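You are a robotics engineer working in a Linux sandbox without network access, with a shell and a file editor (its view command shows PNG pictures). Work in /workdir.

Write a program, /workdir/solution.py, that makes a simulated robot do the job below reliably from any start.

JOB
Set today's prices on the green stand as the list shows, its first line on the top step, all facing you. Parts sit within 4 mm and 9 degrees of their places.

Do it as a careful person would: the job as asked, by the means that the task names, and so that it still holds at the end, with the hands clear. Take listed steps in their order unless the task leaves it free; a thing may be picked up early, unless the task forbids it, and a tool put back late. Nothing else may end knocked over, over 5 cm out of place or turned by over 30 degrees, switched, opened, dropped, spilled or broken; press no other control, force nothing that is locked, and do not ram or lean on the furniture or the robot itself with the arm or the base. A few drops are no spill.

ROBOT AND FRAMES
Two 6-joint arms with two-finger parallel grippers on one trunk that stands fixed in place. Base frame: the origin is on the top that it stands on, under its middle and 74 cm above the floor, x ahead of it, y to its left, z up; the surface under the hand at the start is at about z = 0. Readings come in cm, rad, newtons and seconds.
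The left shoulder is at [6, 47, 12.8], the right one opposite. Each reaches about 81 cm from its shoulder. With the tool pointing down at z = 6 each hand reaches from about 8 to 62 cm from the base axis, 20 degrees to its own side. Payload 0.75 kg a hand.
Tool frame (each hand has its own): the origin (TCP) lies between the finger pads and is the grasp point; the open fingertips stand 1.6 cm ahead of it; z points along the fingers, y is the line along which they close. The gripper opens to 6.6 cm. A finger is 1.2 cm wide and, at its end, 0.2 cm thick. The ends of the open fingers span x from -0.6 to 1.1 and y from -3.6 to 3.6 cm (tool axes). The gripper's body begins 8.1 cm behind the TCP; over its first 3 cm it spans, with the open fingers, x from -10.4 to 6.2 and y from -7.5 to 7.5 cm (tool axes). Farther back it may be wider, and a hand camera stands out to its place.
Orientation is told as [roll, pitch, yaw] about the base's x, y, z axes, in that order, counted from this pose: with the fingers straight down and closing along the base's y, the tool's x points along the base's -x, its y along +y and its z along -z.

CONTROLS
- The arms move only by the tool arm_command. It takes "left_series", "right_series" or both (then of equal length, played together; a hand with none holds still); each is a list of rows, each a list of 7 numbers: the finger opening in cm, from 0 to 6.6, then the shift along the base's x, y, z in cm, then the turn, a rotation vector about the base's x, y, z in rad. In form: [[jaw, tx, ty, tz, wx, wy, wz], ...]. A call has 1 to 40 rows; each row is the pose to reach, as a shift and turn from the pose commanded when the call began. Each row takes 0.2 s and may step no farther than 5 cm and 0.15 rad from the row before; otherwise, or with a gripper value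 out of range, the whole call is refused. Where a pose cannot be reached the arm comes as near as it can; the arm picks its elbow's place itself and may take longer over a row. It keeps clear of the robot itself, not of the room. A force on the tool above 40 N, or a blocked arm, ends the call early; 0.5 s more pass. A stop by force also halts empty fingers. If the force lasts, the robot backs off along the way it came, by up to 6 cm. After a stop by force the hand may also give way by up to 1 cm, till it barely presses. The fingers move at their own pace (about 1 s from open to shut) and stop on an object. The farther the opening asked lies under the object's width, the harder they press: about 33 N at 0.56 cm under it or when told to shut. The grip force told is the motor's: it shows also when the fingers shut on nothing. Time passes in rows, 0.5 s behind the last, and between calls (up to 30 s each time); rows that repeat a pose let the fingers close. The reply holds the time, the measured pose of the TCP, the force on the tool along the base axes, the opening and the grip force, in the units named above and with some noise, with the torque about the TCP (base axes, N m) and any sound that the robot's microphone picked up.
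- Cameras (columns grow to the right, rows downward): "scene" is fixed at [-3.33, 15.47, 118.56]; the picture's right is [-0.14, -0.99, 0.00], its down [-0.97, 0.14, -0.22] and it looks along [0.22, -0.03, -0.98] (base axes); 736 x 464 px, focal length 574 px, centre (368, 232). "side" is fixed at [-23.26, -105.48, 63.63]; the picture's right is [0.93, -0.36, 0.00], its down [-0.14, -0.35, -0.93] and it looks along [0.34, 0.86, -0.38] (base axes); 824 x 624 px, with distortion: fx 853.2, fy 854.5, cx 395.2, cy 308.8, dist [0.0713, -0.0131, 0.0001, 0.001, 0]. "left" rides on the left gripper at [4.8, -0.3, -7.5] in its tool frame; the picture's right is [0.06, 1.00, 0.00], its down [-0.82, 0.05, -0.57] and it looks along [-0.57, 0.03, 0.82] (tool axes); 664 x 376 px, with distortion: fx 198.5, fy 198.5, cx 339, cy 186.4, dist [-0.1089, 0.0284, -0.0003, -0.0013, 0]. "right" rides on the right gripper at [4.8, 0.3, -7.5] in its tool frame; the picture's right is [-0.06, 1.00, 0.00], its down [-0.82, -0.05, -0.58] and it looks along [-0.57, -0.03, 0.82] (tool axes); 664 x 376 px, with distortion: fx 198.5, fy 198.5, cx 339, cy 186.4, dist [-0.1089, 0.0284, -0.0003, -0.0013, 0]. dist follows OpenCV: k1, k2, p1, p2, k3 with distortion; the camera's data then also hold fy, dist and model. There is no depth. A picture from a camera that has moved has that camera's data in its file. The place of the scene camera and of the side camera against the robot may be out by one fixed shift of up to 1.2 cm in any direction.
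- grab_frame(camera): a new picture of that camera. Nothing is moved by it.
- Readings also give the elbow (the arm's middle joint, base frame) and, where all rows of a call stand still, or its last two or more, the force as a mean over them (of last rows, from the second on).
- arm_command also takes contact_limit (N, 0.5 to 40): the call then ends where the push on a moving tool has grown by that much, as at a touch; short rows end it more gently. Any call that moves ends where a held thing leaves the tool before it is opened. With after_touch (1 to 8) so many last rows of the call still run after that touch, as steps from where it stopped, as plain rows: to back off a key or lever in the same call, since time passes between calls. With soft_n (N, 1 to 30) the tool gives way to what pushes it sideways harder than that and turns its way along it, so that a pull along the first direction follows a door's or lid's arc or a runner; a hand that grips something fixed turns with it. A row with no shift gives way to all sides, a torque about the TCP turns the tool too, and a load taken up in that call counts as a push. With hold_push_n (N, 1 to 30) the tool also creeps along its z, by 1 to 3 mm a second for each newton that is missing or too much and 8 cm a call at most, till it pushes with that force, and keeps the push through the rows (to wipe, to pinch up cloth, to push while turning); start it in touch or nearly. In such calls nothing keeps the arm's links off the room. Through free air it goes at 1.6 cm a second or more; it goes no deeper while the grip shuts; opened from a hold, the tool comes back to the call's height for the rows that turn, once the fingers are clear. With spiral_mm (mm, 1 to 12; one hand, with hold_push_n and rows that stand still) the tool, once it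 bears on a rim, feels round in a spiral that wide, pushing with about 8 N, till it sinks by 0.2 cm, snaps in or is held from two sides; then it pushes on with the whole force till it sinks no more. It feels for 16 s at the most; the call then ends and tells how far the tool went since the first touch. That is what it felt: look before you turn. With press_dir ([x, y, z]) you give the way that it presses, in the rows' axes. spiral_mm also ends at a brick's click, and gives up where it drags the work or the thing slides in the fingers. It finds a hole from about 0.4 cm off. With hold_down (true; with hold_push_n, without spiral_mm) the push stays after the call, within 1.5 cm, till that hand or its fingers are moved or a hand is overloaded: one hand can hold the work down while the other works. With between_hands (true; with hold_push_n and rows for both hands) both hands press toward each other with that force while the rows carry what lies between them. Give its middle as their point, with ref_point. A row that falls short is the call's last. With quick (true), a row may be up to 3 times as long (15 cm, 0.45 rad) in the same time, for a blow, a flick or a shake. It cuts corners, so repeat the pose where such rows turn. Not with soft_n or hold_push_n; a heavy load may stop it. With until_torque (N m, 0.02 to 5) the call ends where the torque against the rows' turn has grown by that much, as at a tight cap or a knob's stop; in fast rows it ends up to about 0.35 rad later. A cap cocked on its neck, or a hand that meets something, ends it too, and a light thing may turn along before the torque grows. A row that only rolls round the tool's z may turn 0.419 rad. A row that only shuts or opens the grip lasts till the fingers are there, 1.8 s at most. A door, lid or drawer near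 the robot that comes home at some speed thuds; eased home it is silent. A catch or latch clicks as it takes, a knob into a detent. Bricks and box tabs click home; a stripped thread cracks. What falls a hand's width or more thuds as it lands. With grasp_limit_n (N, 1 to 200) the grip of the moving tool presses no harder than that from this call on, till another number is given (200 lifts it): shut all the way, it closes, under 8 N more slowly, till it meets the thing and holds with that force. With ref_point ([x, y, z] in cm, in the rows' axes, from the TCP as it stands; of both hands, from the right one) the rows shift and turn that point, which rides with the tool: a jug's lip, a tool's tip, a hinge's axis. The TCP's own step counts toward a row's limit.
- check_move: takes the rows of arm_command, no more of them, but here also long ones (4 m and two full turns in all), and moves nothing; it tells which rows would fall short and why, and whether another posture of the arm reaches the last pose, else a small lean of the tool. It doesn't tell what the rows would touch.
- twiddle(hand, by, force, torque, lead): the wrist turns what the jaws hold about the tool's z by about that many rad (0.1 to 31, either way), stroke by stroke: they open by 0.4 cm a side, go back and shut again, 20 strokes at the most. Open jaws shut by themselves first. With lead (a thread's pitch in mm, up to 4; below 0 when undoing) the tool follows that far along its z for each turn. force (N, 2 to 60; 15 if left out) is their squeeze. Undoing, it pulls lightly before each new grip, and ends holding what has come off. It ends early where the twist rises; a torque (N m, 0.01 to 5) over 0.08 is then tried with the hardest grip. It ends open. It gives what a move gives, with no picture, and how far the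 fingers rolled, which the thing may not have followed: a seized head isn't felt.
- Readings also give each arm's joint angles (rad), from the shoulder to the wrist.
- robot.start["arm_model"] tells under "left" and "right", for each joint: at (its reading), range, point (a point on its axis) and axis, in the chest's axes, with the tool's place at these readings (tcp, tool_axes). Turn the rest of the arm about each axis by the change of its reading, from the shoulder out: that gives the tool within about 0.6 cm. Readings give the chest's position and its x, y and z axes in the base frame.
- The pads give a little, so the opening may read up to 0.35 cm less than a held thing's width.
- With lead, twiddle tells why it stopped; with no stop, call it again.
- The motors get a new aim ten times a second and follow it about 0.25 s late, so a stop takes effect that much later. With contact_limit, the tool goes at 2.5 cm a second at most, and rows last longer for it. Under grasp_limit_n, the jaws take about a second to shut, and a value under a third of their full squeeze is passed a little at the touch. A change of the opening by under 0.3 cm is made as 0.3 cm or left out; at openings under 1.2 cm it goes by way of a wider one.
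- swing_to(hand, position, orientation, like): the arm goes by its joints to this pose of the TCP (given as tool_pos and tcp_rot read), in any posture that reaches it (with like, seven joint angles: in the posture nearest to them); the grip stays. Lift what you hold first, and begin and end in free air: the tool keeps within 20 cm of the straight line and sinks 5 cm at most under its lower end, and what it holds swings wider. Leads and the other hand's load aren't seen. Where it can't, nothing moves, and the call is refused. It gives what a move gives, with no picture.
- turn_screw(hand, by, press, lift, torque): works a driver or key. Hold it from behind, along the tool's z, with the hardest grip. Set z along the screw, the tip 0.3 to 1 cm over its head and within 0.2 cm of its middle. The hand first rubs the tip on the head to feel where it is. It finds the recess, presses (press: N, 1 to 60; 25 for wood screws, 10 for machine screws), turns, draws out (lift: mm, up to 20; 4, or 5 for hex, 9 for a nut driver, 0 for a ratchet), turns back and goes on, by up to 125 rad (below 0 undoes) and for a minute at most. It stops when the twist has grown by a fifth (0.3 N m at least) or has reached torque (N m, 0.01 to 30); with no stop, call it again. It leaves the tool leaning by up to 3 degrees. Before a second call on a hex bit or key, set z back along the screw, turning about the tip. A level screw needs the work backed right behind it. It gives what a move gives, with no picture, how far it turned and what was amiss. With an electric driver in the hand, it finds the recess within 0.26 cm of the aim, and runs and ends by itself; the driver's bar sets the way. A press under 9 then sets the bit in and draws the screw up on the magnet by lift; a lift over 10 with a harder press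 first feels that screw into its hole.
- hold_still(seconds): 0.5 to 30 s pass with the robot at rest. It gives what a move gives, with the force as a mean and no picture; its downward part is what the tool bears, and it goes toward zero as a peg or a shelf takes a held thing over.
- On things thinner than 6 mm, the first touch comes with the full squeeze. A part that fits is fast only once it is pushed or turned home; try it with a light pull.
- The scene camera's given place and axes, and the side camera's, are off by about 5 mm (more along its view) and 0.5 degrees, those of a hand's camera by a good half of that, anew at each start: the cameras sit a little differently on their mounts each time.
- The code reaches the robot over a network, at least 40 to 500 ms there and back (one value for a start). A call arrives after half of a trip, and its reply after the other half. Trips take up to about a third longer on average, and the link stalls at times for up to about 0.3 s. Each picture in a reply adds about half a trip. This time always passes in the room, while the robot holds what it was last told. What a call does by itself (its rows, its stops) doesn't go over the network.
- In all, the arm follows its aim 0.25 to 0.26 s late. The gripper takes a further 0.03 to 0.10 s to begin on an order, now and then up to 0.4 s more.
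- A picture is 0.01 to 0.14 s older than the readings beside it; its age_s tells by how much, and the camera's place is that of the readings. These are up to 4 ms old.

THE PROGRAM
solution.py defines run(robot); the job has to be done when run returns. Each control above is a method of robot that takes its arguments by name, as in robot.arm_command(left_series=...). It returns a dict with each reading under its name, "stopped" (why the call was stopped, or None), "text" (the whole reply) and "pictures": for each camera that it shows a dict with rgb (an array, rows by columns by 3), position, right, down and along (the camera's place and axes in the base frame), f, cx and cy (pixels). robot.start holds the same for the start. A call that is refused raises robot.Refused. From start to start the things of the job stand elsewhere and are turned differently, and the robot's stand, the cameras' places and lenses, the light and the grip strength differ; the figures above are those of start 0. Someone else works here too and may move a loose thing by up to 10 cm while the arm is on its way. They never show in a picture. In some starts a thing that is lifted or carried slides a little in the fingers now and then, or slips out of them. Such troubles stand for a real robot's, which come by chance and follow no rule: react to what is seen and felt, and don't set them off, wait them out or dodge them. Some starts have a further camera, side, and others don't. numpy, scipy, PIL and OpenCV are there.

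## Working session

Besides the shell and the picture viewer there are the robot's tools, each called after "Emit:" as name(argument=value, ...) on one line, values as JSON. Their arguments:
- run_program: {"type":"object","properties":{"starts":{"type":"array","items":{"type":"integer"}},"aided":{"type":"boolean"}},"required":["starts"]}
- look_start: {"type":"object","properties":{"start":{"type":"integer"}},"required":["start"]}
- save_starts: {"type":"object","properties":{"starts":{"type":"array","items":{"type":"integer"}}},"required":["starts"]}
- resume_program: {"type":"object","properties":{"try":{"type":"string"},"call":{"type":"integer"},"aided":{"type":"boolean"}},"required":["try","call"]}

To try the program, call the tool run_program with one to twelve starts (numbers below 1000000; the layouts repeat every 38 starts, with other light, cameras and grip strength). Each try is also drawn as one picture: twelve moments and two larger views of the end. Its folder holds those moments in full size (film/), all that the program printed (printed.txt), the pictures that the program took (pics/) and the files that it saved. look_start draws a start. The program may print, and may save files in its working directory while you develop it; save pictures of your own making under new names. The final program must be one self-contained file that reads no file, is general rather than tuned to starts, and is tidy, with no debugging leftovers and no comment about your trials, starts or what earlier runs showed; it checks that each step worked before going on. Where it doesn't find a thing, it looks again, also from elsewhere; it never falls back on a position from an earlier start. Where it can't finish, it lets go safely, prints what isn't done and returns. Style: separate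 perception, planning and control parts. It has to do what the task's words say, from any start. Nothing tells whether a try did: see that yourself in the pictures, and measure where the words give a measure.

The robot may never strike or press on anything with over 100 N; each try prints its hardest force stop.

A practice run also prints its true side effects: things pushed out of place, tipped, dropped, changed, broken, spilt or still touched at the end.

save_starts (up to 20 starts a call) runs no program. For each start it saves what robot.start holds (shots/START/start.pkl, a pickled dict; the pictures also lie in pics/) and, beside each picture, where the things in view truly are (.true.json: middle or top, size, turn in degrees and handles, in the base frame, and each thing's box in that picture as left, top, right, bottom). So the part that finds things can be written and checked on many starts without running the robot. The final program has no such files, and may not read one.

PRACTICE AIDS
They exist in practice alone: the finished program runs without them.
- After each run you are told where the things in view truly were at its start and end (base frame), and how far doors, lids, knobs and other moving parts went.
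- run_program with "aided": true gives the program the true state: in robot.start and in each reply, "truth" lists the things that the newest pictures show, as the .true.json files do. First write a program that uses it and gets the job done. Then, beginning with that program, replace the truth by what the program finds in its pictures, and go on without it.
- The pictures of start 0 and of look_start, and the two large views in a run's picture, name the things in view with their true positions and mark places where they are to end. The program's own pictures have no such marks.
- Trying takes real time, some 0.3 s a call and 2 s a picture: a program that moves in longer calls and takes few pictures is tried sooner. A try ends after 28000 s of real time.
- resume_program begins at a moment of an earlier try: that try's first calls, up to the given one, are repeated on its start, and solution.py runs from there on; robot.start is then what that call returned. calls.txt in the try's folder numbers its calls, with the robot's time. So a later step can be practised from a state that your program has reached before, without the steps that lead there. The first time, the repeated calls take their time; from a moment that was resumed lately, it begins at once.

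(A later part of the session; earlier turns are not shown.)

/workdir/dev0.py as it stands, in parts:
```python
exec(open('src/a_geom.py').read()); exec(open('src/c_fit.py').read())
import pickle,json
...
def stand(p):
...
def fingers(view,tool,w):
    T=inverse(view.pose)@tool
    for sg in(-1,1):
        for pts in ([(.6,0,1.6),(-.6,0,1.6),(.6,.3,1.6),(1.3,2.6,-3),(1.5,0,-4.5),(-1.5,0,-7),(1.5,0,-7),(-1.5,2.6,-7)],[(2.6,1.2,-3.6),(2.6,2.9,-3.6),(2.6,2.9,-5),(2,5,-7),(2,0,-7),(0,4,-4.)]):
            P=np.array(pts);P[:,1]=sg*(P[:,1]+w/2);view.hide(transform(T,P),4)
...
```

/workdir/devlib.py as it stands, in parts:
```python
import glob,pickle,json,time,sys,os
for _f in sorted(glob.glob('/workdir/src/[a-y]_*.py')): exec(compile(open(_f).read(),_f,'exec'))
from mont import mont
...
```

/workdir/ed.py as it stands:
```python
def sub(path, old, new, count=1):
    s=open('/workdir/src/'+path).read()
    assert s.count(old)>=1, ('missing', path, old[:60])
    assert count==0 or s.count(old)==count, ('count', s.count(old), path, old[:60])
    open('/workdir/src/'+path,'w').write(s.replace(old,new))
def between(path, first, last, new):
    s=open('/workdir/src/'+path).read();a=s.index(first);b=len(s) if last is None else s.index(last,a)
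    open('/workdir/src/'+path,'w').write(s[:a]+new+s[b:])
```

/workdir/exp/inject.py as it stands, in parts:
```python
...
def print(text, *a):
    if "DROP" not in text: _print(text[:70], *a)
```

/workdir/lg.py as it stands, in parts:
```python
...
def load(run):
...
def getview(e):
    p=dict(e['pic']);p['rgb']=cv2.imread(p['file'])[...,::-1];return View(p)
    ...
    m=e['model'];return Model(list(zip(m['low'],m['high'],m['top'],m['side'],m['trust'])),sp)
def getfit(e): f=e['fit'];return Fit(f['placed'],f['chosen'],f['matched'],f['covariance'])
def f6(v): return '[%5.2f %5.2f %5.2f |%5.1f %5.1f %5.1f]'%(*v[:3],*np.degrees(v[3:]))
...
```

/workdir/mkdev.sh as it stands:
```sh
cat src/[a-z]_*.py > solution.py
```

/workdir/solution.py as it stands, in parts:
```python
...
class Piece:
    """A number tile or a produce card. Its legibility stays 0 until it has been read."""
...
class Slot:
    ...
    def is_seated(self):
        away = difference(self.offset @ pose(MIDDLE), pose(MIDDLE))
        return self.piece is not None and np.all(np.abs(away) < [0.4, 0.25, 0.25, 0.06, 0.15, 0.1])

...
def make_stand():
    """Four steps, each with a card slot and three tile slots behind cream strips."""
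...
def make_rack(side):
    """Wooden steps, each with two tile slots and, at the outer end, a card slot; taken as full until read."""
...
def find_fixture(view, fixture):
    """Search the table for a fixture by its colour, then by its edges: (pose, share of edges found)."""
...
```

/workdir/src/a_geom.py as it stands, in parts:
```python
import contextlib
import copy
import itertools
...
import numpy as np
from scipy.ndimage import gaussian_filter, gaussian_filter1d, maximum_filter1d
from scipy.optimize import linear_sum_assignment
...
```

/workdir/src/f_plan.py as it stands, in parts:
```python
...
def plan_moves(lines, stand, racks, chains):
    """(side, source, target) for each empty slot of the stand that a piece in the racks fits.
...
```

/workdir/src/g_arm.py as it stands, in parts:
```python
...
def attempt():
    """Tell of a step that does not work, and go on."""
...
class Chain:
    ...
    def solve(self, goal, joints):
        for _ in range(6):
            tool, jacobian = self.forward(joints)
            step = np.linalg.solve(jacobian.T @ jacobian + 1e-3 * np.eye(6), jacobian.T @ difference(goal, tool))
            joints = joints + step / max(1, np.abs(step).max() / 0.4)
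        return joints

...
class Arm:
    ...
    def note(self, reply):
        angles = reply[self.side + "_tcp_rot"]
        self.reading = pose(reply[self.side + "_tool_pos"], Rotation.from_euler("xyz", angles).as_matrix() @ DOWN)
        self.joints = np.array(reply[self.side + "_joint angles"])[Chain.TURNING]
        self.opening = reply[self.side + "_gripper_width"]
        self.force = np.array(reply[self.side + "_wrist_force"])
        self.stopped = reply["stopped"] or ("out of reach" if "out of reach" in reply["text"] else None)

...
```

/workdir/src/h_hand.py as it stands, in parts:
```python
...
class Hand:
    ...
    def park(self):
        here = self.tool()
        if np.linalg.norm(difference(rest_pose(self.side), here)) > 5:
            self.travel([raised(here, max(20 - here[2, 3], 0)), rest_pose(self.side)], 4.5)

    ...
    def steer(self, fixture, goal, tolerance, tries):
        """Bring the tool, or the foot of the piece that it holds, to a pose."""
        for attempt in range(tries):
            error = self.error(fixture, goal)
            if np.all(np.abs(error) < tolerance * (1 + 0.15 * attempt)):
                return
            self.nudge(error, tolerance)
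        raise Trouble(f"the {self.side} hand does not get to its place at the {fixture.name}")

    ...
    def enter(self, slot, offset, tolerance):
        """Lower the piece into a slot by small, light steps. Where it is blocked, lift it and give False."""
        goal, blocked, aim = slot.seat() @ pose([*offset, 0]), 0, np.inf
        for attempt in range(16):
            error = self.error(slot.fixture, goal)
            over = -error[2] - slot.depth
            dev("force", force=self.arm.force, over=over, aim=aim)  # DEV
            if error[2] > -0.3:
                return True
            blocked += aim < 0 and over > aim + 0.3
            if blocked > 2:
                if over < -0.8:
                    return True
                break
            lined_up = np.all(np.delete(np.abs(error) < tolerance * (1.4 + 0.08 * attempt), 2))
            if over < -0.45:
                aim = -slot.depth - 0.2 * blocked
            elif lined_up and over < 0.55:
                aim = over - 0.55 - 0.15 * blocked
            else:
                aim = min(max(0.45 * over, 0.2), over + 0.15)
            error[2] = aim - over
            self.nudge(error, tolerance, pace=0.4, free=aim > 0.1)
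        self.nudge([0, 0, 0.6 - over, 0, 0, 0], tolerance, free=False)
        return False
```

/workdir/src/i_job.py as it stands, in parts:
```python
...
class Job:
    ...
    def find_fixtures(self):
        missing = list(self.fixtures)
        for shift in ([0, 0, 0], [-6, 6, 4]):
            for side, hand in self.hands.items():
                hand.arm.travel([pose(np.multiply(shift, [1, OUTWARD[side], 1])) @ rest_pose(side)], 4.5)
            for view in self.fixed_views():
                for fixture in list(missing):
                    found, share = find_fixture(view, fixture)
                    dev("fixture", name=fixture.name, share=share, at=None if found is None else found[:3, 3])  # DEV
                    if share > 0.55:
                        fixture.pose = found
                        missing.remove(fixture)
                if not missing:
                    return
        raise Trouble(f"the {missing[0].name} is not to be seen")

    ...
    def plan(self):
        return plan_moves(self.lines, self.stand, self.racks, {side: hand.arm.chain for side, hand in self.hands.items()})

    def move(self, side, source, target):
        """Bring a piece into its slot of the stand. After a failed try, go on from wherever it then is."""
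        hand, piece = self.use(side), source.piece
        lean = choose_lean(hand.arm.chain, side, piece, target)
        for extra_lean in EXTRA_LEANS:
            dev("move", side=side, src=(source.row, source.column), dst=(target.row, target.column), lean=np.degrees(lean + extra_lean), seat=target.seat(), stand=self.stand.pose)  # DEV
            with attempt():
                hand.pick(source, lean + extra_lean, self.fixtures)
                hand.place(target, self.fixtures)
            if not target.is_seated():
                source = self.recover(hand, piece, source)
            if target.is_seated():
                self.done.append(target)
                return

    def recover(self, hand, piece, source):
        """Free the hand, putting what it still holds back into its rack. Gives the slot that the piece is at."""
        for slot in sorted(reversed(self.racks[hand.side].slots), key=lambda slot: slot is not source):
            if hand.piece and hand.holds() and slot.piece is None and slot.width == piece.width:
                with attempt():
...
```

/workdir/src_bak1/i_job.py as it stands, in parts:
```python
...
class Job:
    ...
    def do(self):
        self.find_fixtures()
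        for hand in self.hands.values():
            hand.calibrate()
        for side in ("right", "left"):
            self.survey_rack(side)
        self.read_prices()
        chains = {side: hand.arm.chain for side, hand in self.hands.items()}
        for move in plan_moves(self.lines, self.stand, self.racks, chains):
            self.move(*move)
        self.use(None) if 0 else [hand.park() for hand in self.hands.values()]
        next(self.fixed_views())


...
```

```bash
cd /workdir && cat src/c_fit.py src/d_find.py
```

```text
# =============================================================================
# Perception: cameras, and fitting a model's edges to a picture
# =============================================================================

def tint(colours):
    """Colours on a scale where a change of hue counts more than one of brightness."""
    logs = np.log(np.asarray(colours, np.float32) + 15)
    return logs - 0.65 / 3 * (logs[..., :1] + logs[..., 1:2] + logs[..., 2:])


class View:
    """A picture with its lens and the camera pose that the robot reports."""

    def __init__(self, picture):
        self.rgb = np.asarray(picture["rgb"], np.float32)
        self.height, self.width = self.rgb.shape[:2]
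        self.focal = np.array([picture["f"], picture.get("fy", picture["f"])], float)
        self.centre = np.array([picture["cx"], picture["cy"]], float)
        self.dist = np.array(picture.get("dist", np.zeros(5)), float)
        axes = np.column_stack([picture["right"], picture["down"], picture["along"]])
        self.pose = pose(picture["position"], turn(turn_vector(axes)))
        self.hidden = np.zeros((self.height, self.width), np.uint8)

    def straightened(self):
        """The same view through a lens without distortion."""
        lens = np.array([[self.focal[0], 0, self.centre[0]], [0, self.focal[1], self.centre[1]], [0, 0, 1]])
        view = copy.copy(self)
        view.rgb, view.dist = cv2.undistort(self.rgb, lens, self.dist), np.zeros(5)
        return view

    def project(self, points):
        """Pixels of points given in the camera's frame."""
        depth = np.maximum(points[..., 2], 0.3)
        x, y = points[..., 0] / depth, points[..., 1] / depth
        k1, k2, p1, p2, k3 = self.dist
        r2 = np.minimum(x * x + y * y, 4.0)
        gain = 1 + r2 * (k1 + r2 * (k2 + r2 * k3))
        u = x * gain + 2 * p1 * x * y + p2 * (r2 + 2 * x * x)
        v = y * gain + 2 * p2 * x * y + p1 * (r2 + 2 * y * y)
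        return np.stack([u, v], -1) * self.focal + self.centre

    def rays(self, pixels):
        """Directions (z = 1) through pixels, in the camera's frame."""
        pixels = np.asarray(pixels, float)
        rays = np.ones(pixels.shape[:-1] + (3,))
        rays[..., :2] = (pixels - self.centre) / self.focal
        for _ in range(8):
            rays[..., :2] += 0.9 * (pixels - self.project(rays)) / self.focal
        return rays

    def covers(self, pixels, margin):
        return np.all((pixels > margin) & (pixels < np.array([self.width, self.height]) - 1 - margin), axis=-1)

    def shows(self, pixels, margin=3):
        columns = np.clip(pixels[..., 0], 0, self.width - 1).astype(int)
        rows = np.clip(pixels[..., 1], 0, self.height - 1).astype(int)
        return self.covers(pixels, margin) & (self.hidden[rows, columns] == 0)

    def colours(self, pixels, image=None):
        """Colours at a two-dimensional array of pixels."""
        grid = np.clip(pixels, -1e4, 1e4).astype(np.float32)
        return cv2.remap(self.rgb if image is None else image, grid, None, cv2.INTER_LINEAR,
                         borderMode=cv2.BORDER_REPLICATE)

    def median_colour(self, points):
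        """The colour at points given in the camera's frame; None if too few are in sight."""
        pixels = self.project(points)
        pixels = pixels[self.shows(pixels)]
        return np.median(self.colours(pixels[None])[0], axis=0) if len(pixels) >= 8 else None

    def hide(self, points, margin):
        """Leave out what lies behind the convex body with these corners (camera frame)."""
        share = np.linspace(0, 1, 5)[:, None, None, None]
        dense = (points[None, :, None] * share + points[None, None, :] * (1 - share)).reshape(-1, 3)
        hull = cv2.convexHull(np.clip(self.project(dense), -3000, 3000).astype(np.int32))
        cv2.fillConvexPoly(self.hidden, hull, 1)
        cv2.polylines(self.hidden, [hull], True, 1, 2 * margin + 1)


class Model:
    """Coloured boxes in one frame: (low corner, high corner, top colour, side colour, trust)."""

    def __init__(self, boxes, spacing=0.4):
        self.low, self.high, self.top, self.side, self.trust = (
            np.array(column, float) for column in zip(*boxes))
        shares, tangents, owners = [], [], []
        for index, size in enumerate(self.high - self.low):
            if self.trust[index] == 0:
                continue
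            flat = size[2] < 0.1
            for axis, a, b in itertools.product(range(3), (0, 1), (0, 1)):
                if flat and (axis == 2 or b == 0):
                    continue
                count = max(2, int(round(size[axis] / spacing)))
                margin = min(0.18 / size[axis], 0.4)
                share = np.tile(np.insert([float(a), float(b)], axis, 0.0), (count, 1))
                share[:, axis] = np.linspace(margin, 1 - margin, count)
                shares.append(share)
                tangents.append(np.tile(np.eye(3)[axis], (count, 1)))
                owners.append(np.full(count, index))
        self.shares, self.tangents, self.owners = map(np.concatenate, (shares, tangents, owners))
        self.points = self.low[self.owners] + self.shares * (self.high - self.low)[self.owners]

    def cast(self, origin, directions):
        """Distance to the first box on each ray (inf for none), its colour and its index."""
        scales = 1 / np.where(np.abs(directions) < 1e-9, 1e-9, directions).astype(np.float32)
        entry, leave = -np.inf, np.inf
        for scale, low, high in zip(scales.T, np.float32(self.low - origin).T, np.float32(self.high - origin).T):
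            a, b = np.outer(scale, low), np.outer(scale, high)
            crossing = np.minimum(a, b)
            entry, leave = np.maximum(entry, crossing), np.minimum(leave, np.maximum(a, b))
        entry[(entry > leave) | (entry < 0)] = np.inf
        ray, box = np.arange(len(directions)), entry.argmin(1)
        on_top = crossing[ray, box] == entry[ray, box]
        return entry[ray, box], np.where(on_top[:, None], self.top[box], self.side[box]), box

    def edges(self, view, placed):
        """Indices of the edge points in sight, and the step of colour expected across each."""
        points = transform(placed, self.points)
        chosen = np.flatnonzero((points[:, 2] > 1) & view.shows(view.project(points)))
        eye = inverse(placed)[:3, 3]
        sight = self.points[chosen] - eye
        chosen = chosen[self.cast(eye, unit(sight))[0] > np.linalg.norm(sight, axis=1) - 0.06]
        pixels, normals = self.outline(view, placed, chosen)
        sides = []
        for offset in (-1.0, 1.0):
            rays = view.rays(pixels + offset * normals)
            distance, colour, _ = self.cast(eye, rays @ placed[:3, :3])
            sides.append(np.where(np.isinf(distance)[:, None], TABLE, colour))
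        step = tint(sides[1]) - tint(sides[0])
        clear = np.linalg.norm(step, axis=1) > 0.24
        return chosen[clear], step[clear]

    def outline(self, view, placed, chosen):
        """Pixels of edge points and the edges' normals in the picture."""
        points = transform(placed, self.points[chosen])
        pixels = view.project(points)
        along = unit(view.project(points + 0.02 * self.tangents[chosen] @ placed[:3, :3].T) - pixels)
        return pixels, along[:, ::-1] * [-1, 1]


class Fit:
    """A model's pose in the camera's frame, with how well the picture bears it out."""

    def __init__(self, placed, chosen=(), matched=(), covariance=None):
        self.placed = placed
        self.chosen, self.matched = np.asarray(chosen, int), np.asarray(matched, bool)
        self.count = int(self.matched.sum())
        self.share = self.count / max(len(self.chosen), 1)
        self.covariance = np.eye(6) if covariance is None else covariance


def find_edges(view, pixels, normals, steps, reach):
    """Offsets along each normal of the three best steps of the expected colour, with their weights."""
    offsets = np.arange(-reach - 1.5, reach + 1.6, 0.5)
    line = pixels[:, None] + offsets[None, :, None] * normals[:, None]
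    along = (normals[:, ::-1] * [-1, 1])[:, None]
    profile = sum(view.colours(line + side * along) for side in (-0.8, 0.0, 0.8)) / 3
    slope = np.linalg.norm(profile[:, 4:] + profile[:, 3:-1] - profile[:, 1:-3] - profile[:, :-4], axis=2)
    tints = tint(profile)
    change = tints[:, 6:] - tints[:, :-6]
    strength = np.einsum("nsc,nc->ns", change, unit(steps))
    before, here, after = slope[:, :-2], slope[:, 1:-1], slope[:, 2:]
    peak = (here > before) & (here >= after) & (here > 10)
    strength = np.where(peak & (strength > np.maximum(0.55 * np.linalg.norm(change, axis=2), 0.06)), strength, 0)
    exact = offsets[3:-3] + 0.25 * (after - before) / np.maximum(2 * here - before - after, 1e-3)
    best = np.argsort(-strength, axis=1)[:, :3]
    strength = np.take_along_axis(strength, best, 1)
    weight = np.minimum(strength / 0.25, 1) * strength / (strength[:, :1] + 1e-6)
    return np.where(weight > 0, np.take_along_axis(exact, best, 1), 0), weight


def swing_candidates(view, model, placed, span, keep):
    """The turns of the camera, up to span pixels, that lay most model edges on picture edges."""
    chosen, steps = model.edges(view, placed)
    if len(chosen) < 10:
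        return [placed]
    stride = max(1, len(chosen) // 250)
    chosen, steps = chosen[::stride], unit(steps[::stride])
    smooth = tint(cv2.GaussianBlur(view.rgb, (0, 0), 1.3))
    grid = np.arange(-span, span + 1, 2.0)
    shifts = np.stack(np.meshgrid(grid, grid), -1).reshape(-1, 2)
    middle = unit(transform(placed, model.points[chosen]).mean(0))
    found = []
    for roll in np.arange(-2, 3) * min(0.035, span / 500):
        rolled = pose(axes=turn(roll * middle)) @ placed
        pixels, normals = model.outline(view, rolled, chosen)
        spots = pixels[:, None] + shifts
        change = (view.colours(spots + 1.5 * normals[:, None], smooth)
                  - view.colours(spots - 1.5 * normals[:, None], smooth))
        score = np.clip(np.einsum("nsc,nc->ns", change, steps), -0.05, 0.25).mean(0)
        table = score.reshape(len(grid), -1).astype(np.float32)
        for index in np.flatnonzero(table >= cv2.dilate(table, np.ones((5, 5)))):
            found.append((score[index], shifts[index], rolled))
    found.sort(key=lambda item: -item[0])
    taken, poses = [], []
    for _, shift, rolled in found:
        if len(poses) < keep and all(np.linalg.norm(shift - other) > 5 for other in taken):
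            taken.append(shift)
            aim = unit(view.rays(view.project(middle) + shift))
            poses.append(pose(axes=turn(np.cross(middle, aim))) @ rolled)
    return poses


def refine(view, model, placed, prior, pivot, spread, reaches=(7, 4, 2.5)):
    """Move a model's pose till its edges lie on the picture's.

    The pose may leave the prior by about spread: three shifts of the model point pivot and
    three turns, in the model's axes.
    """
    stiffness = np.diag(1 / np.asarray(spread, float) ** 2)
    about = pose(pivot)
    for reach in reaches:
        chosen, steps = model.edges(view, placed)
        if len(chosen) < 6:
            return Fit(placed)
        pixels, normals = model.outline(view, placed, chosen)
        offsets, weights = find_edges(view, pixels, normals, steps, reach)
        weights = weights * model.trust[model.owners[chosen], None]
        arms, index = model.points[chosen] - pivot, np.arange(len(chosen))
        for width in np.geomspace(0.7 * reach, max(0.2 * reach, 0.6), 5):
            points = transform(placed, model.points[chosen])
            now = view.project(points)
            gaps = offsets - np.sum((now - pixels) * normals, 1)[:, None]
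            pulls = weights / (1 + (gaps / width) ** 2) ** 2
            best = pulls.argmax(1)
            gap, pull = gaps[index, best], pulls[index, best]
            slopes = np.stack([np.sum((view.project(points + 0.01 * axis) - now) * normals, 1) / 0.01
                               for axis in placed[:3, :3].T], 1)
            jacobian = np.hstack([slopes, np.cross(arms, slopes)])
            weighted = jacobian.T * pull / max(width, 0.8) ** 2
            away = difference(inverse(prior @ about) @ placed @ about, np.eye(4))
            covariance = np.linalg.inv(weighted @ jacobian + stiffness)
            step = covariance @ (weighted @ gap - stiffness @ away)
            placed = placed @ about @ pose(step[:3], turn(step[3:])) @ inverse(about)
    return Fit(placed, chosen, (np.abs(gap) < 0.9) & (pull > 0), covariance)


def fit_model(view, model, prior, pivot, spread, span):
    """The best fit of a model that lies up to span pixels from where it is expected."""
    starts = [prior] + swing_candidates(view, model, prior, span, keep=3)
    fits = [refine(view, model, start, prior, pivot, spread) for start in starts]
    return max(fits, key=lambda fit: fit.count * fit.share)


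# =============================================================================
# Perception: the fingers and the fixtures
# =============================================================================

FINGER_OUTLINE = (((1.313, 1.243, -1.0), (0.776, 0.18, 1.6), 14),
                  ((0.776, -0.015, 1.6), (-0.19, -0.015, 1.6), 6),
                  ((-0.19, -0.015, 1.6), (-1.825, 0.424, -3.0), 14))
FINGER_HULLS = (((0.78, 0, 1.6), (-0.2, 0, 1.6), (0.78, 0.2, 1.6), (1.8, 2.2, -3.2), (1.6, 0.35, -3.2),
                 (-1.8, 0.42, -3), (-2, 0.5, -7), (1.5, 0.5, -7), (-1.5, 2.6, -7)),
                ((2.6, 1.2, -3.6), (2.6, 2.9, -3.6), (2.6, 2.9, -5), (2, 5, -7), (2, 0.6, -7), (0, 4, -4)))


def finger_points(points, opening, sign):
    return (np.array(points, float) + [0, opening / 2, 0]) * [1, sign, 1]


class FingerOutline(Model):
    """The dark fingertips as the hand's own camera sees them, in the tool frame."""

    def __init__(self, opening):
        points, tangents = [], []
        for sign, (first, last, count) in itertools.product((-1, 1), FINGER_OUTLINE):
            first, last = finger_points([first, last], opening, sign)
            points.extend(first + np.linspace(0.12, 0.88, count)[:, None] * (last - first))
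            tangents.extend([sign * unit(last - first)] * count)
        self.points, self.tangents = np.array(points), np.array(tangents)
        self.owners, self.trust = np.zeros(len(points), int), np.ones(1)

    def edges(self, view, placed):
        return np.arange(len(self.points)), np.ones((len(self.points), 3))


def chroma(colours):
    """Two numbers for a colour that do not change with its brightness."""
    logs = np.log(np.asarray(colours, np.float32) + 8)
    return np.stack([logs[..., 0] - logs[..., 1], logs[..., 2] - logs[..., 1]], -1)


def find_fixture(view, fixture):
    """Search the table for a fixture by its colour, then by its edges: (pose, share of edges found)."""
    seen_from = inverse(view.pose)
    xs, ys = np.arange(8.0, 48.0), np.arange(-52.0, 53.0)
    places = np.stack(np.meshgrid(xs, ys, [0.0], indexing="ij"), -1).reshape(-1, 3)
    table = view.project(transform(seen_from, places))
    table = table[view.shows(table)]
    if len(table) < 100:
        return None, 0.0
    cast = np.median(chroma(view.colours(table[None])[0]), 0) - chroma(TABLE)
    wanted = chroma(fixture.colour)
    tolerance = 0.6 * np.linalg.norm(wanted - chroma(TABLE))
    distance = np.linalg.norm(chroma(cv2.GaussianBlur(view.rgb, (0, 0), 1)) - cast - wanted, axis=2)
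    likeness = np.exp(-(distance / tolerance) ** 4).astype(np.float32)

    inner = np.array([(x, y, high[2]) for low, high, *_ in fixture.steps
                      for x in np.linspace(low[0] + 0.7, high[0] - 0.7, 3)
                      for y in np.linspace(low[1] + 0.7, high[1] - 0.7, 7)])
    half = inner.max(0) + [2.2, 2.2, 0]
    rim = np.array([(a * half[0], b * half[1], (a + 1) / 2 * half[2])
                    for a in np.linspace(-1, 1, 7) for b in np.linspace(-1, 1, 7) if max(abs(a), abs(b)) == 1])
    candidates = []
    for yaw in np.radians(np.arange(-30, 31, 6)):
        axes = turn([0, 0, yaw])
        pixels = view.project(transform(seen_from, places[:, None] + np.vstack([inner, rim]) @ axes.T))
        values = view.colours(pixels, likeness) * view.shows(pixels)
        score = values[:, :len(inner)].mean(1) - 0.7 * values[:, len(inner):].mean(1)
        grid = score.reshape(len(xs), len(ys))
        for index in np.flatnonzero((grid >= cv2.dilate(grid, np.ones((5, 5)))) & (grid > 0.12)):
            candidates.append((score[index], pose(places[index], axes)))
    candidates.sort(key=lambda item: -item[0])

    model, best, tried = fixture.model(), None, []
    for _, guess in candidates:
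        if len(tried) < 8 and all(np.linalg.norm(guess[:3, 3] - other) > 2.5 for other in tried):
            tried.append(guess[:3, 3])
            fit = fit_model(view, model, seen_from @ guess, np.zeros(3), [3, 3, 0.7, 0.02, 0.02, 0.15], 16)
            if best is None or fit.count * fit.share > best.count * best.share:
                best = fit
    if best is None or best.count < 80:
        return None, 0.0
    found, eye = view.pose @ best.placed, view.pose[:3, 3]
    on_table = eye + (found[:3, 3] - eye) * eye[2] / (eye[2] - found[2, 3])
    return pose(on_table, turn([0, 0, turn_vector(found[:3, :3])[2]])), best.share
```

```bash
cd /workdir && cat src/e_read.py | cut -c1-200; python -m pyflakes --version; python -m pycodestyle --version
```

```text
# =============================================================================
# Perception: reading the list, the tiles and the cards
# =============================================================================

FONT = """
..+###+.. ..+##+... ..+###+.. ..+###+.. ....+##+. .#######. ..+####.. +#######+ ..#####.. ..+###+..
.+#####+. .+####... .###+###. .#######. ....###+. .#######. .+######. +#######+ .###+###. .###+##+.
.##+.+##. +#+###... .##+..##+ +##...##. ...+###+. .##...... .##+..#+. ......##. +##...##+ +##..+##.
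+##...##+ ...+##... .++...##+ ......##+ ..+#++#+. .##...... .##...... .....##+. .##...##+ +##...##+
+##...##+ ...+##... .....+##. .....+##. ..##.+#+. +##+##+.. +##.+++.. ....+##.. .##+.+##. +##...##+
+##...##+ ...+##... .....##+. ...+###.. .+#+.+#+. +#######. +#######. ....##+.. ..#####.. +##+.+##+
+##...##+ ...+##... ....##+.. ...+###+. +#+..+#+. .++..+##+ +##+.+##+ ...+##... .###+###. .#######+
+##...##+ ...+##... ..+##+... ......##+ ##+..###. ......### +##...##+ ...##+... +##...##+ ..+++.##+
+##...##+ ...+##... ..##+.... .++...##+ ######### ......##+ +##...##+ ..+##.... +##...##+ ......##.
.##+.+##. ...+##... .###..... +##...##+ +++++###+ +##...##+ .##+..##+ ..+##.... +##...##+ .+#..+##.
.+#####+. .++###++. +###++++. .#######. .....+##. .#######. .+##+###. ..###.... .#######. .######+.
..+###+.. +#######+ +#######+ ..+####.. .....+#+. ..####+.. ..+###+.. ..##+.... ..+####.. ..####+..
"""
GLYPHS = [cv2.resize(np.pad(np.float32([[".+#".index(mark) for mark in row] for row in glyph]), 1), None, fx=2, fy=2)
          for glyph in zip(*(line.split() for line in FONT.strip().splitlines()))]
GLYPH_GRID = np.stack(np.meshgrid(np.arange(-13.5, 14), np.arange(-16.5, 17)), -1) / 24
DIGIT_HEIGHT, DIGIT_MIDDLE, DIGIT_ADVANCE = 3.38, 3.8, 0.785
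LEGIBLE, WELL_READ, CLEAR_LEAD = 0.78, 0.86, 0.04


def darkness(rgb, stroke):
    """How much darker than its ground each pixel is, for marks thinner than stroke pixels."""
    grey = rgb.mean(2) + 2
    return 1 - grey / cv2.blur(cv2.morphologyEx(grey, cv2.MORPH_CLOSE, np.ones((stroke, stroke))), (3, 3))


def read_digit(patch):
    """The digit in a patch sampled on GLYPH_GRID and how well it matches (0 when in doubt)."""
    scores = np.array([cv2.matchTemplate(patch, glyph, cv2.TM_CCOEFF_NORMED).max() for glyph in GLYPHS])
    second, best = np.argsort(scores)[-2:]
    sure = scores[best] > max(LEGIBLE, scores[second] + CLEAR_LEAD)
    return int(best), float(scores[best]) * sure


def hue(colour):
    return float(cv2.cvtColor(np.float32([[colour]]), cv2.COLOR_RGB2HSV)[0, 0, 0])


def hue_gap(first, second):
    """How far apart two colours are on a wheel with one step each to red, orange, yellow, green and violet."""
    first, second = np.interp([hue(first), hue(second)], [0, 24, 50, 100, 290, 360], range(6))
    return abs((first - second + 2.5) % 5 - 2.5)


class Line:
    """One line of the list: its three digits, its picture's colour and where it lies in the view."""

    def __init__(self, digits, score, origin, axes):
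        self.digits, self.score, self.origin, self.axes = digits, score, origin, axes
        self.colour = None


def price_shapes(marked):
    """Groups of three blobs that are spaced like the digits of 0.00 round a point."""
    _, labels, stats, centres = cv2.connectedComponentsWithStats(marked.astype(np.uint8), connectivity=4)
    areas, sizes = stats[:, 4], stats[:, 2:4].max(1)
    for point in np.flatnonzero((areas >= 2) & (areas < 150) & (sizes ** 2 <= 2.5 * areas)):
        apart = np.linalg.norm(centres - centres[point], axis=1)
        near = np.flatnonzero((areas > max(3 * areas[point], 20)) & (sizes < 90) & (apart < 2.5 * sizes))
        for trio in itertools.permutations(near[np.argsort(apart[near])[:6]], 3):
            first, second, third, dot = centres[[*trio, point]] @ [1, 1j]
            if (abs((second - first) / (third - first) - 0.6) < 0.13
                    and abs((dot - first) / (third - first) - (0.3 + 0.19j)) < 0.15):
                yield [np.argwhere(labels == label)[:, ::-1] for label in trio]


def read_price(view, ink, blobs):
    """The line whose price these blobs spell, or None."""
    centres = np.array([blob.mean(0) for blob in blobs])
    for _ in range(3):
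        along = unit(centres[2] - centres[0])
        frame = np.array([along, [-along[1], along[0]]])
        spans = np.array([[(blob @ frame.T).min(0), (blob @ frame.T).max(0)] for blob in blobs])
        centres = spans.mean(1) @ frame
    height = np.median(spans[:, 1, 1] - spans[:, 0, 1]) + 0.6
    right = (centres[2] - centres[0]) / (2.5 * DIGIT_ADVANCE)
    lines = []
    for slant in np.linspace(-0.6, 0.6, 11):
        axes = np.array([right, height * (frame[1] + slant * frame[0])])
        corners = centres[:, None] + np.array([[-0.4, -0.55], [0.4, -0.55], [-0.4, 0.55], [0.4, 0.55]]) @ axes
        readings = (read_digit(view.colours(centre + GLYPH_GRID @ axes, ink)) for centre in centres)
        legible = list(itertools.takewhile(lambda reading: reading[1] > 0, readings))
        if len(legible) == 3 and view.shows(corners, 0).all():
            digits, scores = zip(*legible)
            lines.append(Line(digits, sum(scores), centres[0], axes))
    return max(lines, key=lambda line: line.score, default=None)


def read_icon(view, line):
    """The colour of the first picture to the left of a line's price, against white paper; or None."""
    grid = np.stack(np.meshgrid(np.arange(0, -13, -0.05), np.arange(-0.9, 0.91, 0.05)), -1)
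    strip = view.colours(line.origin + grid @ line.axes) * view.shows(line.origin + grid @ line.axes, 0)[..., None]
    paper = np.percentile(strip[:, :30].reshape(-1, 3), 80, axis=0)
    vivid = np.linalg.norm(chroma(strip) - chroma(paper), axis=2)
    coloured = (vivid > 0.55).astype(np.uint8)
    disc = cv2.getStructuringElement(cv2.MORPH_ELLIPSE, (7, 7))
    patches = cv2.morphologyEx(cv2.morphologyEx(coloured, cv2.MORPH_OPEN, disc), cv2.MORPH_CLOSE, disc, iterations=2)
    _, labels, stats, centres = cv2.connectedComponentsWithStats(patches)
    for label in 1 + np.argsort(centres[1:, 0]):
        blob = (labels == label).astype(np.uint8)
        if stats[label, 4] < 80 or abs(centres[label, 1] - len(strip) / 2) > 12:
            continue
        around = (cv2.dilate(blob, disc, iterations=2) > cv2.dilate(coloured, disc))
        if around.any() and np.mean(strip[around].mean(1) > 0.5 * paper.mean()) > 0.8:
            richest = (blob > 0) & (vivid >= np.median(vivid[blob > 0]))
            return np.median(strip[richest], axis=0) * np.array(PAPER) / paper
        return None


def read_lines(view):
    """The lines of the price list that a view shows, from first to last."""
    view = view.straightened()
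    ink = darkness(view.rgb, 15)
    found = [read_price(view, ink, blobs) for level in (0.3, 0.45, 0.6) for blobs in price_shapes(ink > level)]
    lines = []
    for line in sorted(filter(None, found), key=lambda line: -line.score):
        if all(np.linalg.norm(line.origin - other.origin) > np.linalg.norm(other.axes[1]) for other in lines):
            line.colour = read_icon(view, line)
            lines.append(line)
    dev("list", lines=str([(l.digits, round(float(l.score) / 3, 2), None if l.colour is None else round(hue(l.colour))) for l in lines]))  # DEV
    return sorted(lines, key=lambda line: line.origin @ lines[0].axes[1])


def read_lists(views):
    """Whole readings of the list, as the views give them. A picture that one view lacks may come from another."""
    lines, colours = [], {}
    for seen in map(read_lines, views):
        colours.update({line.digits: line.colour for line in seen if line.colour is not None})
        lines = seen if len(seen) == STEPS else lines
        for line in lines:
            if line.colour is None and sum(other.digits == line.digits for other in lines) == 1:
                line.colour = colours.get(line.digits)
        if lines and all(line.colour is not None for line in lines):
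            yield lines


def read_tile(view, placed):
    """The digit on a tile at this pose in the camera's frame, and how well it matches."""
    across, down = np.moveaxis(GLYPH_GRID * DIGIT_HEIGHT, -1, 0)
    face = np.stack([np.full_like(across, -PIECE_THICKNESS / 2), -across, DIGIT_MIDDLE - down], -1)
    pixels = view.project(transform(placed, face))
    facing = -unit(inverse(placed)[:3, 3] - [0, 0, DIGIT_MIDDLE])[0]
    if facing < 0.17 or view.shows(pixels, 0).mean() < 0.93:
        return None, 0.0
    return read_digit(darkness(view.colours(pixels), 11))


def bare_colour(view, fixture):
    """The colour that the tops of a fixture's steps have in a view."""
    placed = inverse(view.pose) @ fixture.pose
    spots = np.array([slot.mouth + [x, y, 0] for slot in fixture.slots for x in (-1.1, 1.1) for y in (-1.5, 0, 1.5)])
    eye = inverse(placed)[:3, 3]
    in_sight = fixture.model().cast(eye, unit(spots - eye))[0] > np.linalg.norm(spots - eye, axis=1) - 0.1
    return view.median_colour(transform(placed, spots[in_sight]))


def read_slot(view, slot):
    """Note what a view shows in a rack's slot: a tile by its digit, a card by the colour of its rim."""
    placed = inverse(view.pose) @ slot.seat()
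    known = slot.piece.legibility if slot.piece else 0.0
    if slot.width == TILE_WIDTH:
        digit, legibility = read_tile(view, placed)
        if legibility > known:
            slot.piece = Piece(TILE_WIDTH, digit=digit, legibility=legibility)
        return
    eye = inverse(placed)[:3, 3] - [0, 0, PIECE_HEIGHT]
    colour, wood = view.median_colour(transform(placed, Piece(CARD_WIDTH).top())), bare_colour(view, slot.fixture)
    if known or colour is None or wood is None or abs(eye[0]) > 0.5 * eye[2]:
        return
    unlike_rack = np.linalg.norm(chroma(colour) - np.linspace(chroma(WHITE), chroma(wood), 10), axis=1).min()
    dev("rim", colour=colour, apart=float(unlike_rack), row=slot.row, name=slot.fixture.name)  # DEV
    slot.note(Piece(CARD_WIDTH, colour, legibility=1.0) if unlike_rack > 0.17 else None, trust=1.0)
python3.13: No module named pyflakes
python3.13: No module named pycodestyle
```

```bash
cd /workdir && cat > /tmp/e1.py <<'EOF'
import sys; sys.path.insert(0,'/workdir')
from ed import *
sub('a_geom.py','import contextlib\n','''"""Sets the prices of the list on the green stand.

The fixed cameras find the stand and the two racks; the list, the tiles and the cards are read from
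pictures. Each piece is then pinched by its faces and lowered into its slot, while the hand's own camera
measures the hand against the rack or the stand, and the piece against the fingers.
"""

import contextlib
''')
sub('a_geom.py','gaussian_filter, gaussian_filter1d','gaussian_filter1d')
sub('c_fit.py',', matched=(), covariance=None):',', matched=()):')
sub('c_fit.py','        self.covariance = np.eye(6) if covariance is None else covariance\n','')
sub('c_fit.py','''            covariance = np.linalg.inv(weighted @ jacobian + stiffness)
            step = covariance @ (weighted @ gap - stiffness @ away)
''','''            step = np.linalg.solve(weighted @ jacobian + stiffness, weighted @ gap - stiffness @ away)
''')
sub('c_fit.py','(pull > 0), covariance)','(pull > 0))')
sub('g_arm.py','_wrist_force"])\n','_wrist_force"])  # DEV\n')
sub('h_hand.py','for attempt in range(tries):','for count in range(tries):')
sub('h_hand.py','0.15 * attempt','0.15 * count')
sub('h_hand.py','for attempt in range(16):','for count in range(16):')
sub('h_hand.py','0.08 * attempt','0.08 * count')
sub('i_job.py','''        missing = list(self.fixtures)
        for shift in ([0, 0, 0], [-6, 6, 4]):
            for side, hand in self.hands.items():
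''','''        """Find the stand and the racks with the fixed cameras, the hands out of their view."""
        missing = list(self.fixtures)
        for shift in ([0, 0, 0], [-6, 6, 4]):
            for side, hand in self.hands.items():
''')
sub('i_job.py','''            if target.is_seated():
                self.done.append(target)
                return
''','''            if target.is_seated():
                self.done.append(target)
                return
            if hand.lost:
                with attempt():
                    hand.park()
                    self.find_fixtures()
''')
EOF
python /tmp/e1.py; sed -i "s/,f\['covariance'\])/)/" lg.py
cat > mkfinal.py <<'EOF'
import glob,re,ast,collections
s='\n\n'.join(open(f).read() for f in sorted(glob.glob('/workdir/src/[a-y]_*.py')))
s=''.join(l for l in s.splitlines(True) if not l.rstrip().endswith('# DEV'))
s=re.sub(r'\n{4,}','\n\n\n',s).rstrip()+'\n'
assert not re.search(r'\bdev\(',s)
open('/workdir/solution.py','w').write(s)
t=ast.parse(s);words=collections.Counter(re.findall(r'\w+',s))
names={n.name for n in ast.walk(t) if isinstance(n,(ast.FunctionDef,ast.ClassDef,ast.alias))}|{n.id for n in ast.walk(t) if isinstance(n,ast.Name) and isinstance(n.ctx,ast.Store)}|{n.arg for n in ast.walk(t) if isinstance(n,ast.arg)}
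loads={n.attr for n in ast.walk(t) if isinstance(n,ast.Attribute) and isinstance(n.ctx,ast.Load)}
print('lines',s.count('\n'),'unused',[n for n in names if words[n]==1],{n.attr for n in ast.walk(t) if isinstance(n,ast.Attribute) and isinstance(n.ctx,ast.Store)}-loads)
for i,l in enumerate(s.split('\n')):
    if len(l)>120: print('long',i,l.strip()[:60])
EOF
python mkfinal.py
cat > t37.py <<'EOF'
from lg import *
for d in sorted(glob.glob('runs/015*')):
    L=load(os.path.basename(d));v=getview([e for k,e in L if k=='grab_frame'][-1]);out=[]
    for f in (make_stand(),make_rack('left'),make_rack('right')):
        for s in f.slots: s.note(Piece(s.width) if f.name[0]=='g' else None)
        at=[e['at'] for k,e in L if k=='fixture' and e['name']==f.name][-1];P,sh=find_fixture(v,f)
        out.append('%.2f %s'%(sh,None if P is None else (P[:2,3]-at[:2]).round(2)))
    print(d[5:],*out)
EOF
python t37.py
```

```text
lines 1592 unused ['run', '__str__', 'numpy'] set()
long 1519 return plan_moves(self.lines, self.stand, self.racks, {side:
015_start101 0.86 [-0.02 -0.  ] 0.88 [ 0.01 -0.03] 0.82 [ 0.03 -0.01]
015_start102 0.86 [0.02 0.01] 0.90 [0.02 0.01] 0.80 [ 0.   -0.01]
015_start103 0.90 [0.01 0.  ] 0.87 [ 0.02 -0.  ] 0.80 [0.   0.01]
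015_start104 0.92 [-0.  0.] 0.84 [ 0.01 -0.01] 0.85 [ 0.01 -0.  ]
015_start105 0.91 [0.01 0.01] 0.84 [ 0. -0.] 0.76 [0.   0.01]
015_start106 0.92 [ 0.   -0.01] 0.85 [-0.01 -0.  ] 0.86 [ 0. -0.]
015_start107 0.92 [ 0.   -0.01] 0.90 [-0.   -0.02] 0.80 [0.02 0.  ]
015_start108 0.92 [-0.   -0.01] 0.85 [-0. -0.] 0.82 [-0.  0.]
015_start109 0.91 [0.01 0.  ] 0.91 [-0.02 -0.02] 0.85 [ 0.   -0.01]
015_start110 0.91 [-0. -0.] 0.87 [0.01 0.01] 0.84 [ 0. -0.]
015_start18 0.90 [ 0.01 -0.01] 0.79 [0.11 0.03] 0.77 [ 0.04 -0.  ]
015_start61 0.90 [ 0. -0.] 0.85 [0.03 0.01] 0.81 [ 0. -0.]
```

```bash
cd /workdir && cat > /tmp/e1.py <<'EOF'
import sys; sys.path.insert(0,'/workdir')
from ed import *
sub('i_job.py','''            if hand.lost:
                with attempt():
                    hand.park()
                    self.find_fixtures()
''','''            with attempt():
                hand.park()
                self.find_fixtures()
''')
sub('i_job.py','"""Bring a piece into its slot of the stand. After a failed try, go on from wherever it then is."""','"""Bring a piece into its slot of the stand. After a failed try, look anew where it and the fixtures are."""')
sub('i_job.py','''        return plan_moves(self.lines, self.stand, self.racks, {side: hand.arm.chain for side, hand in self.hands.items()})
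''','''        chains = {side: hand.arm.chain for side, hand in self.hands.items()}
        return plan_moves(self.lines, self.stand, self.racks, chains)
''')
EOF
python /tmp/e1.py; python mkfinal.py; sh mkdev.sh
```

```text
lines 1592 unused ['run', '__str__', 'numpy'] set()
```

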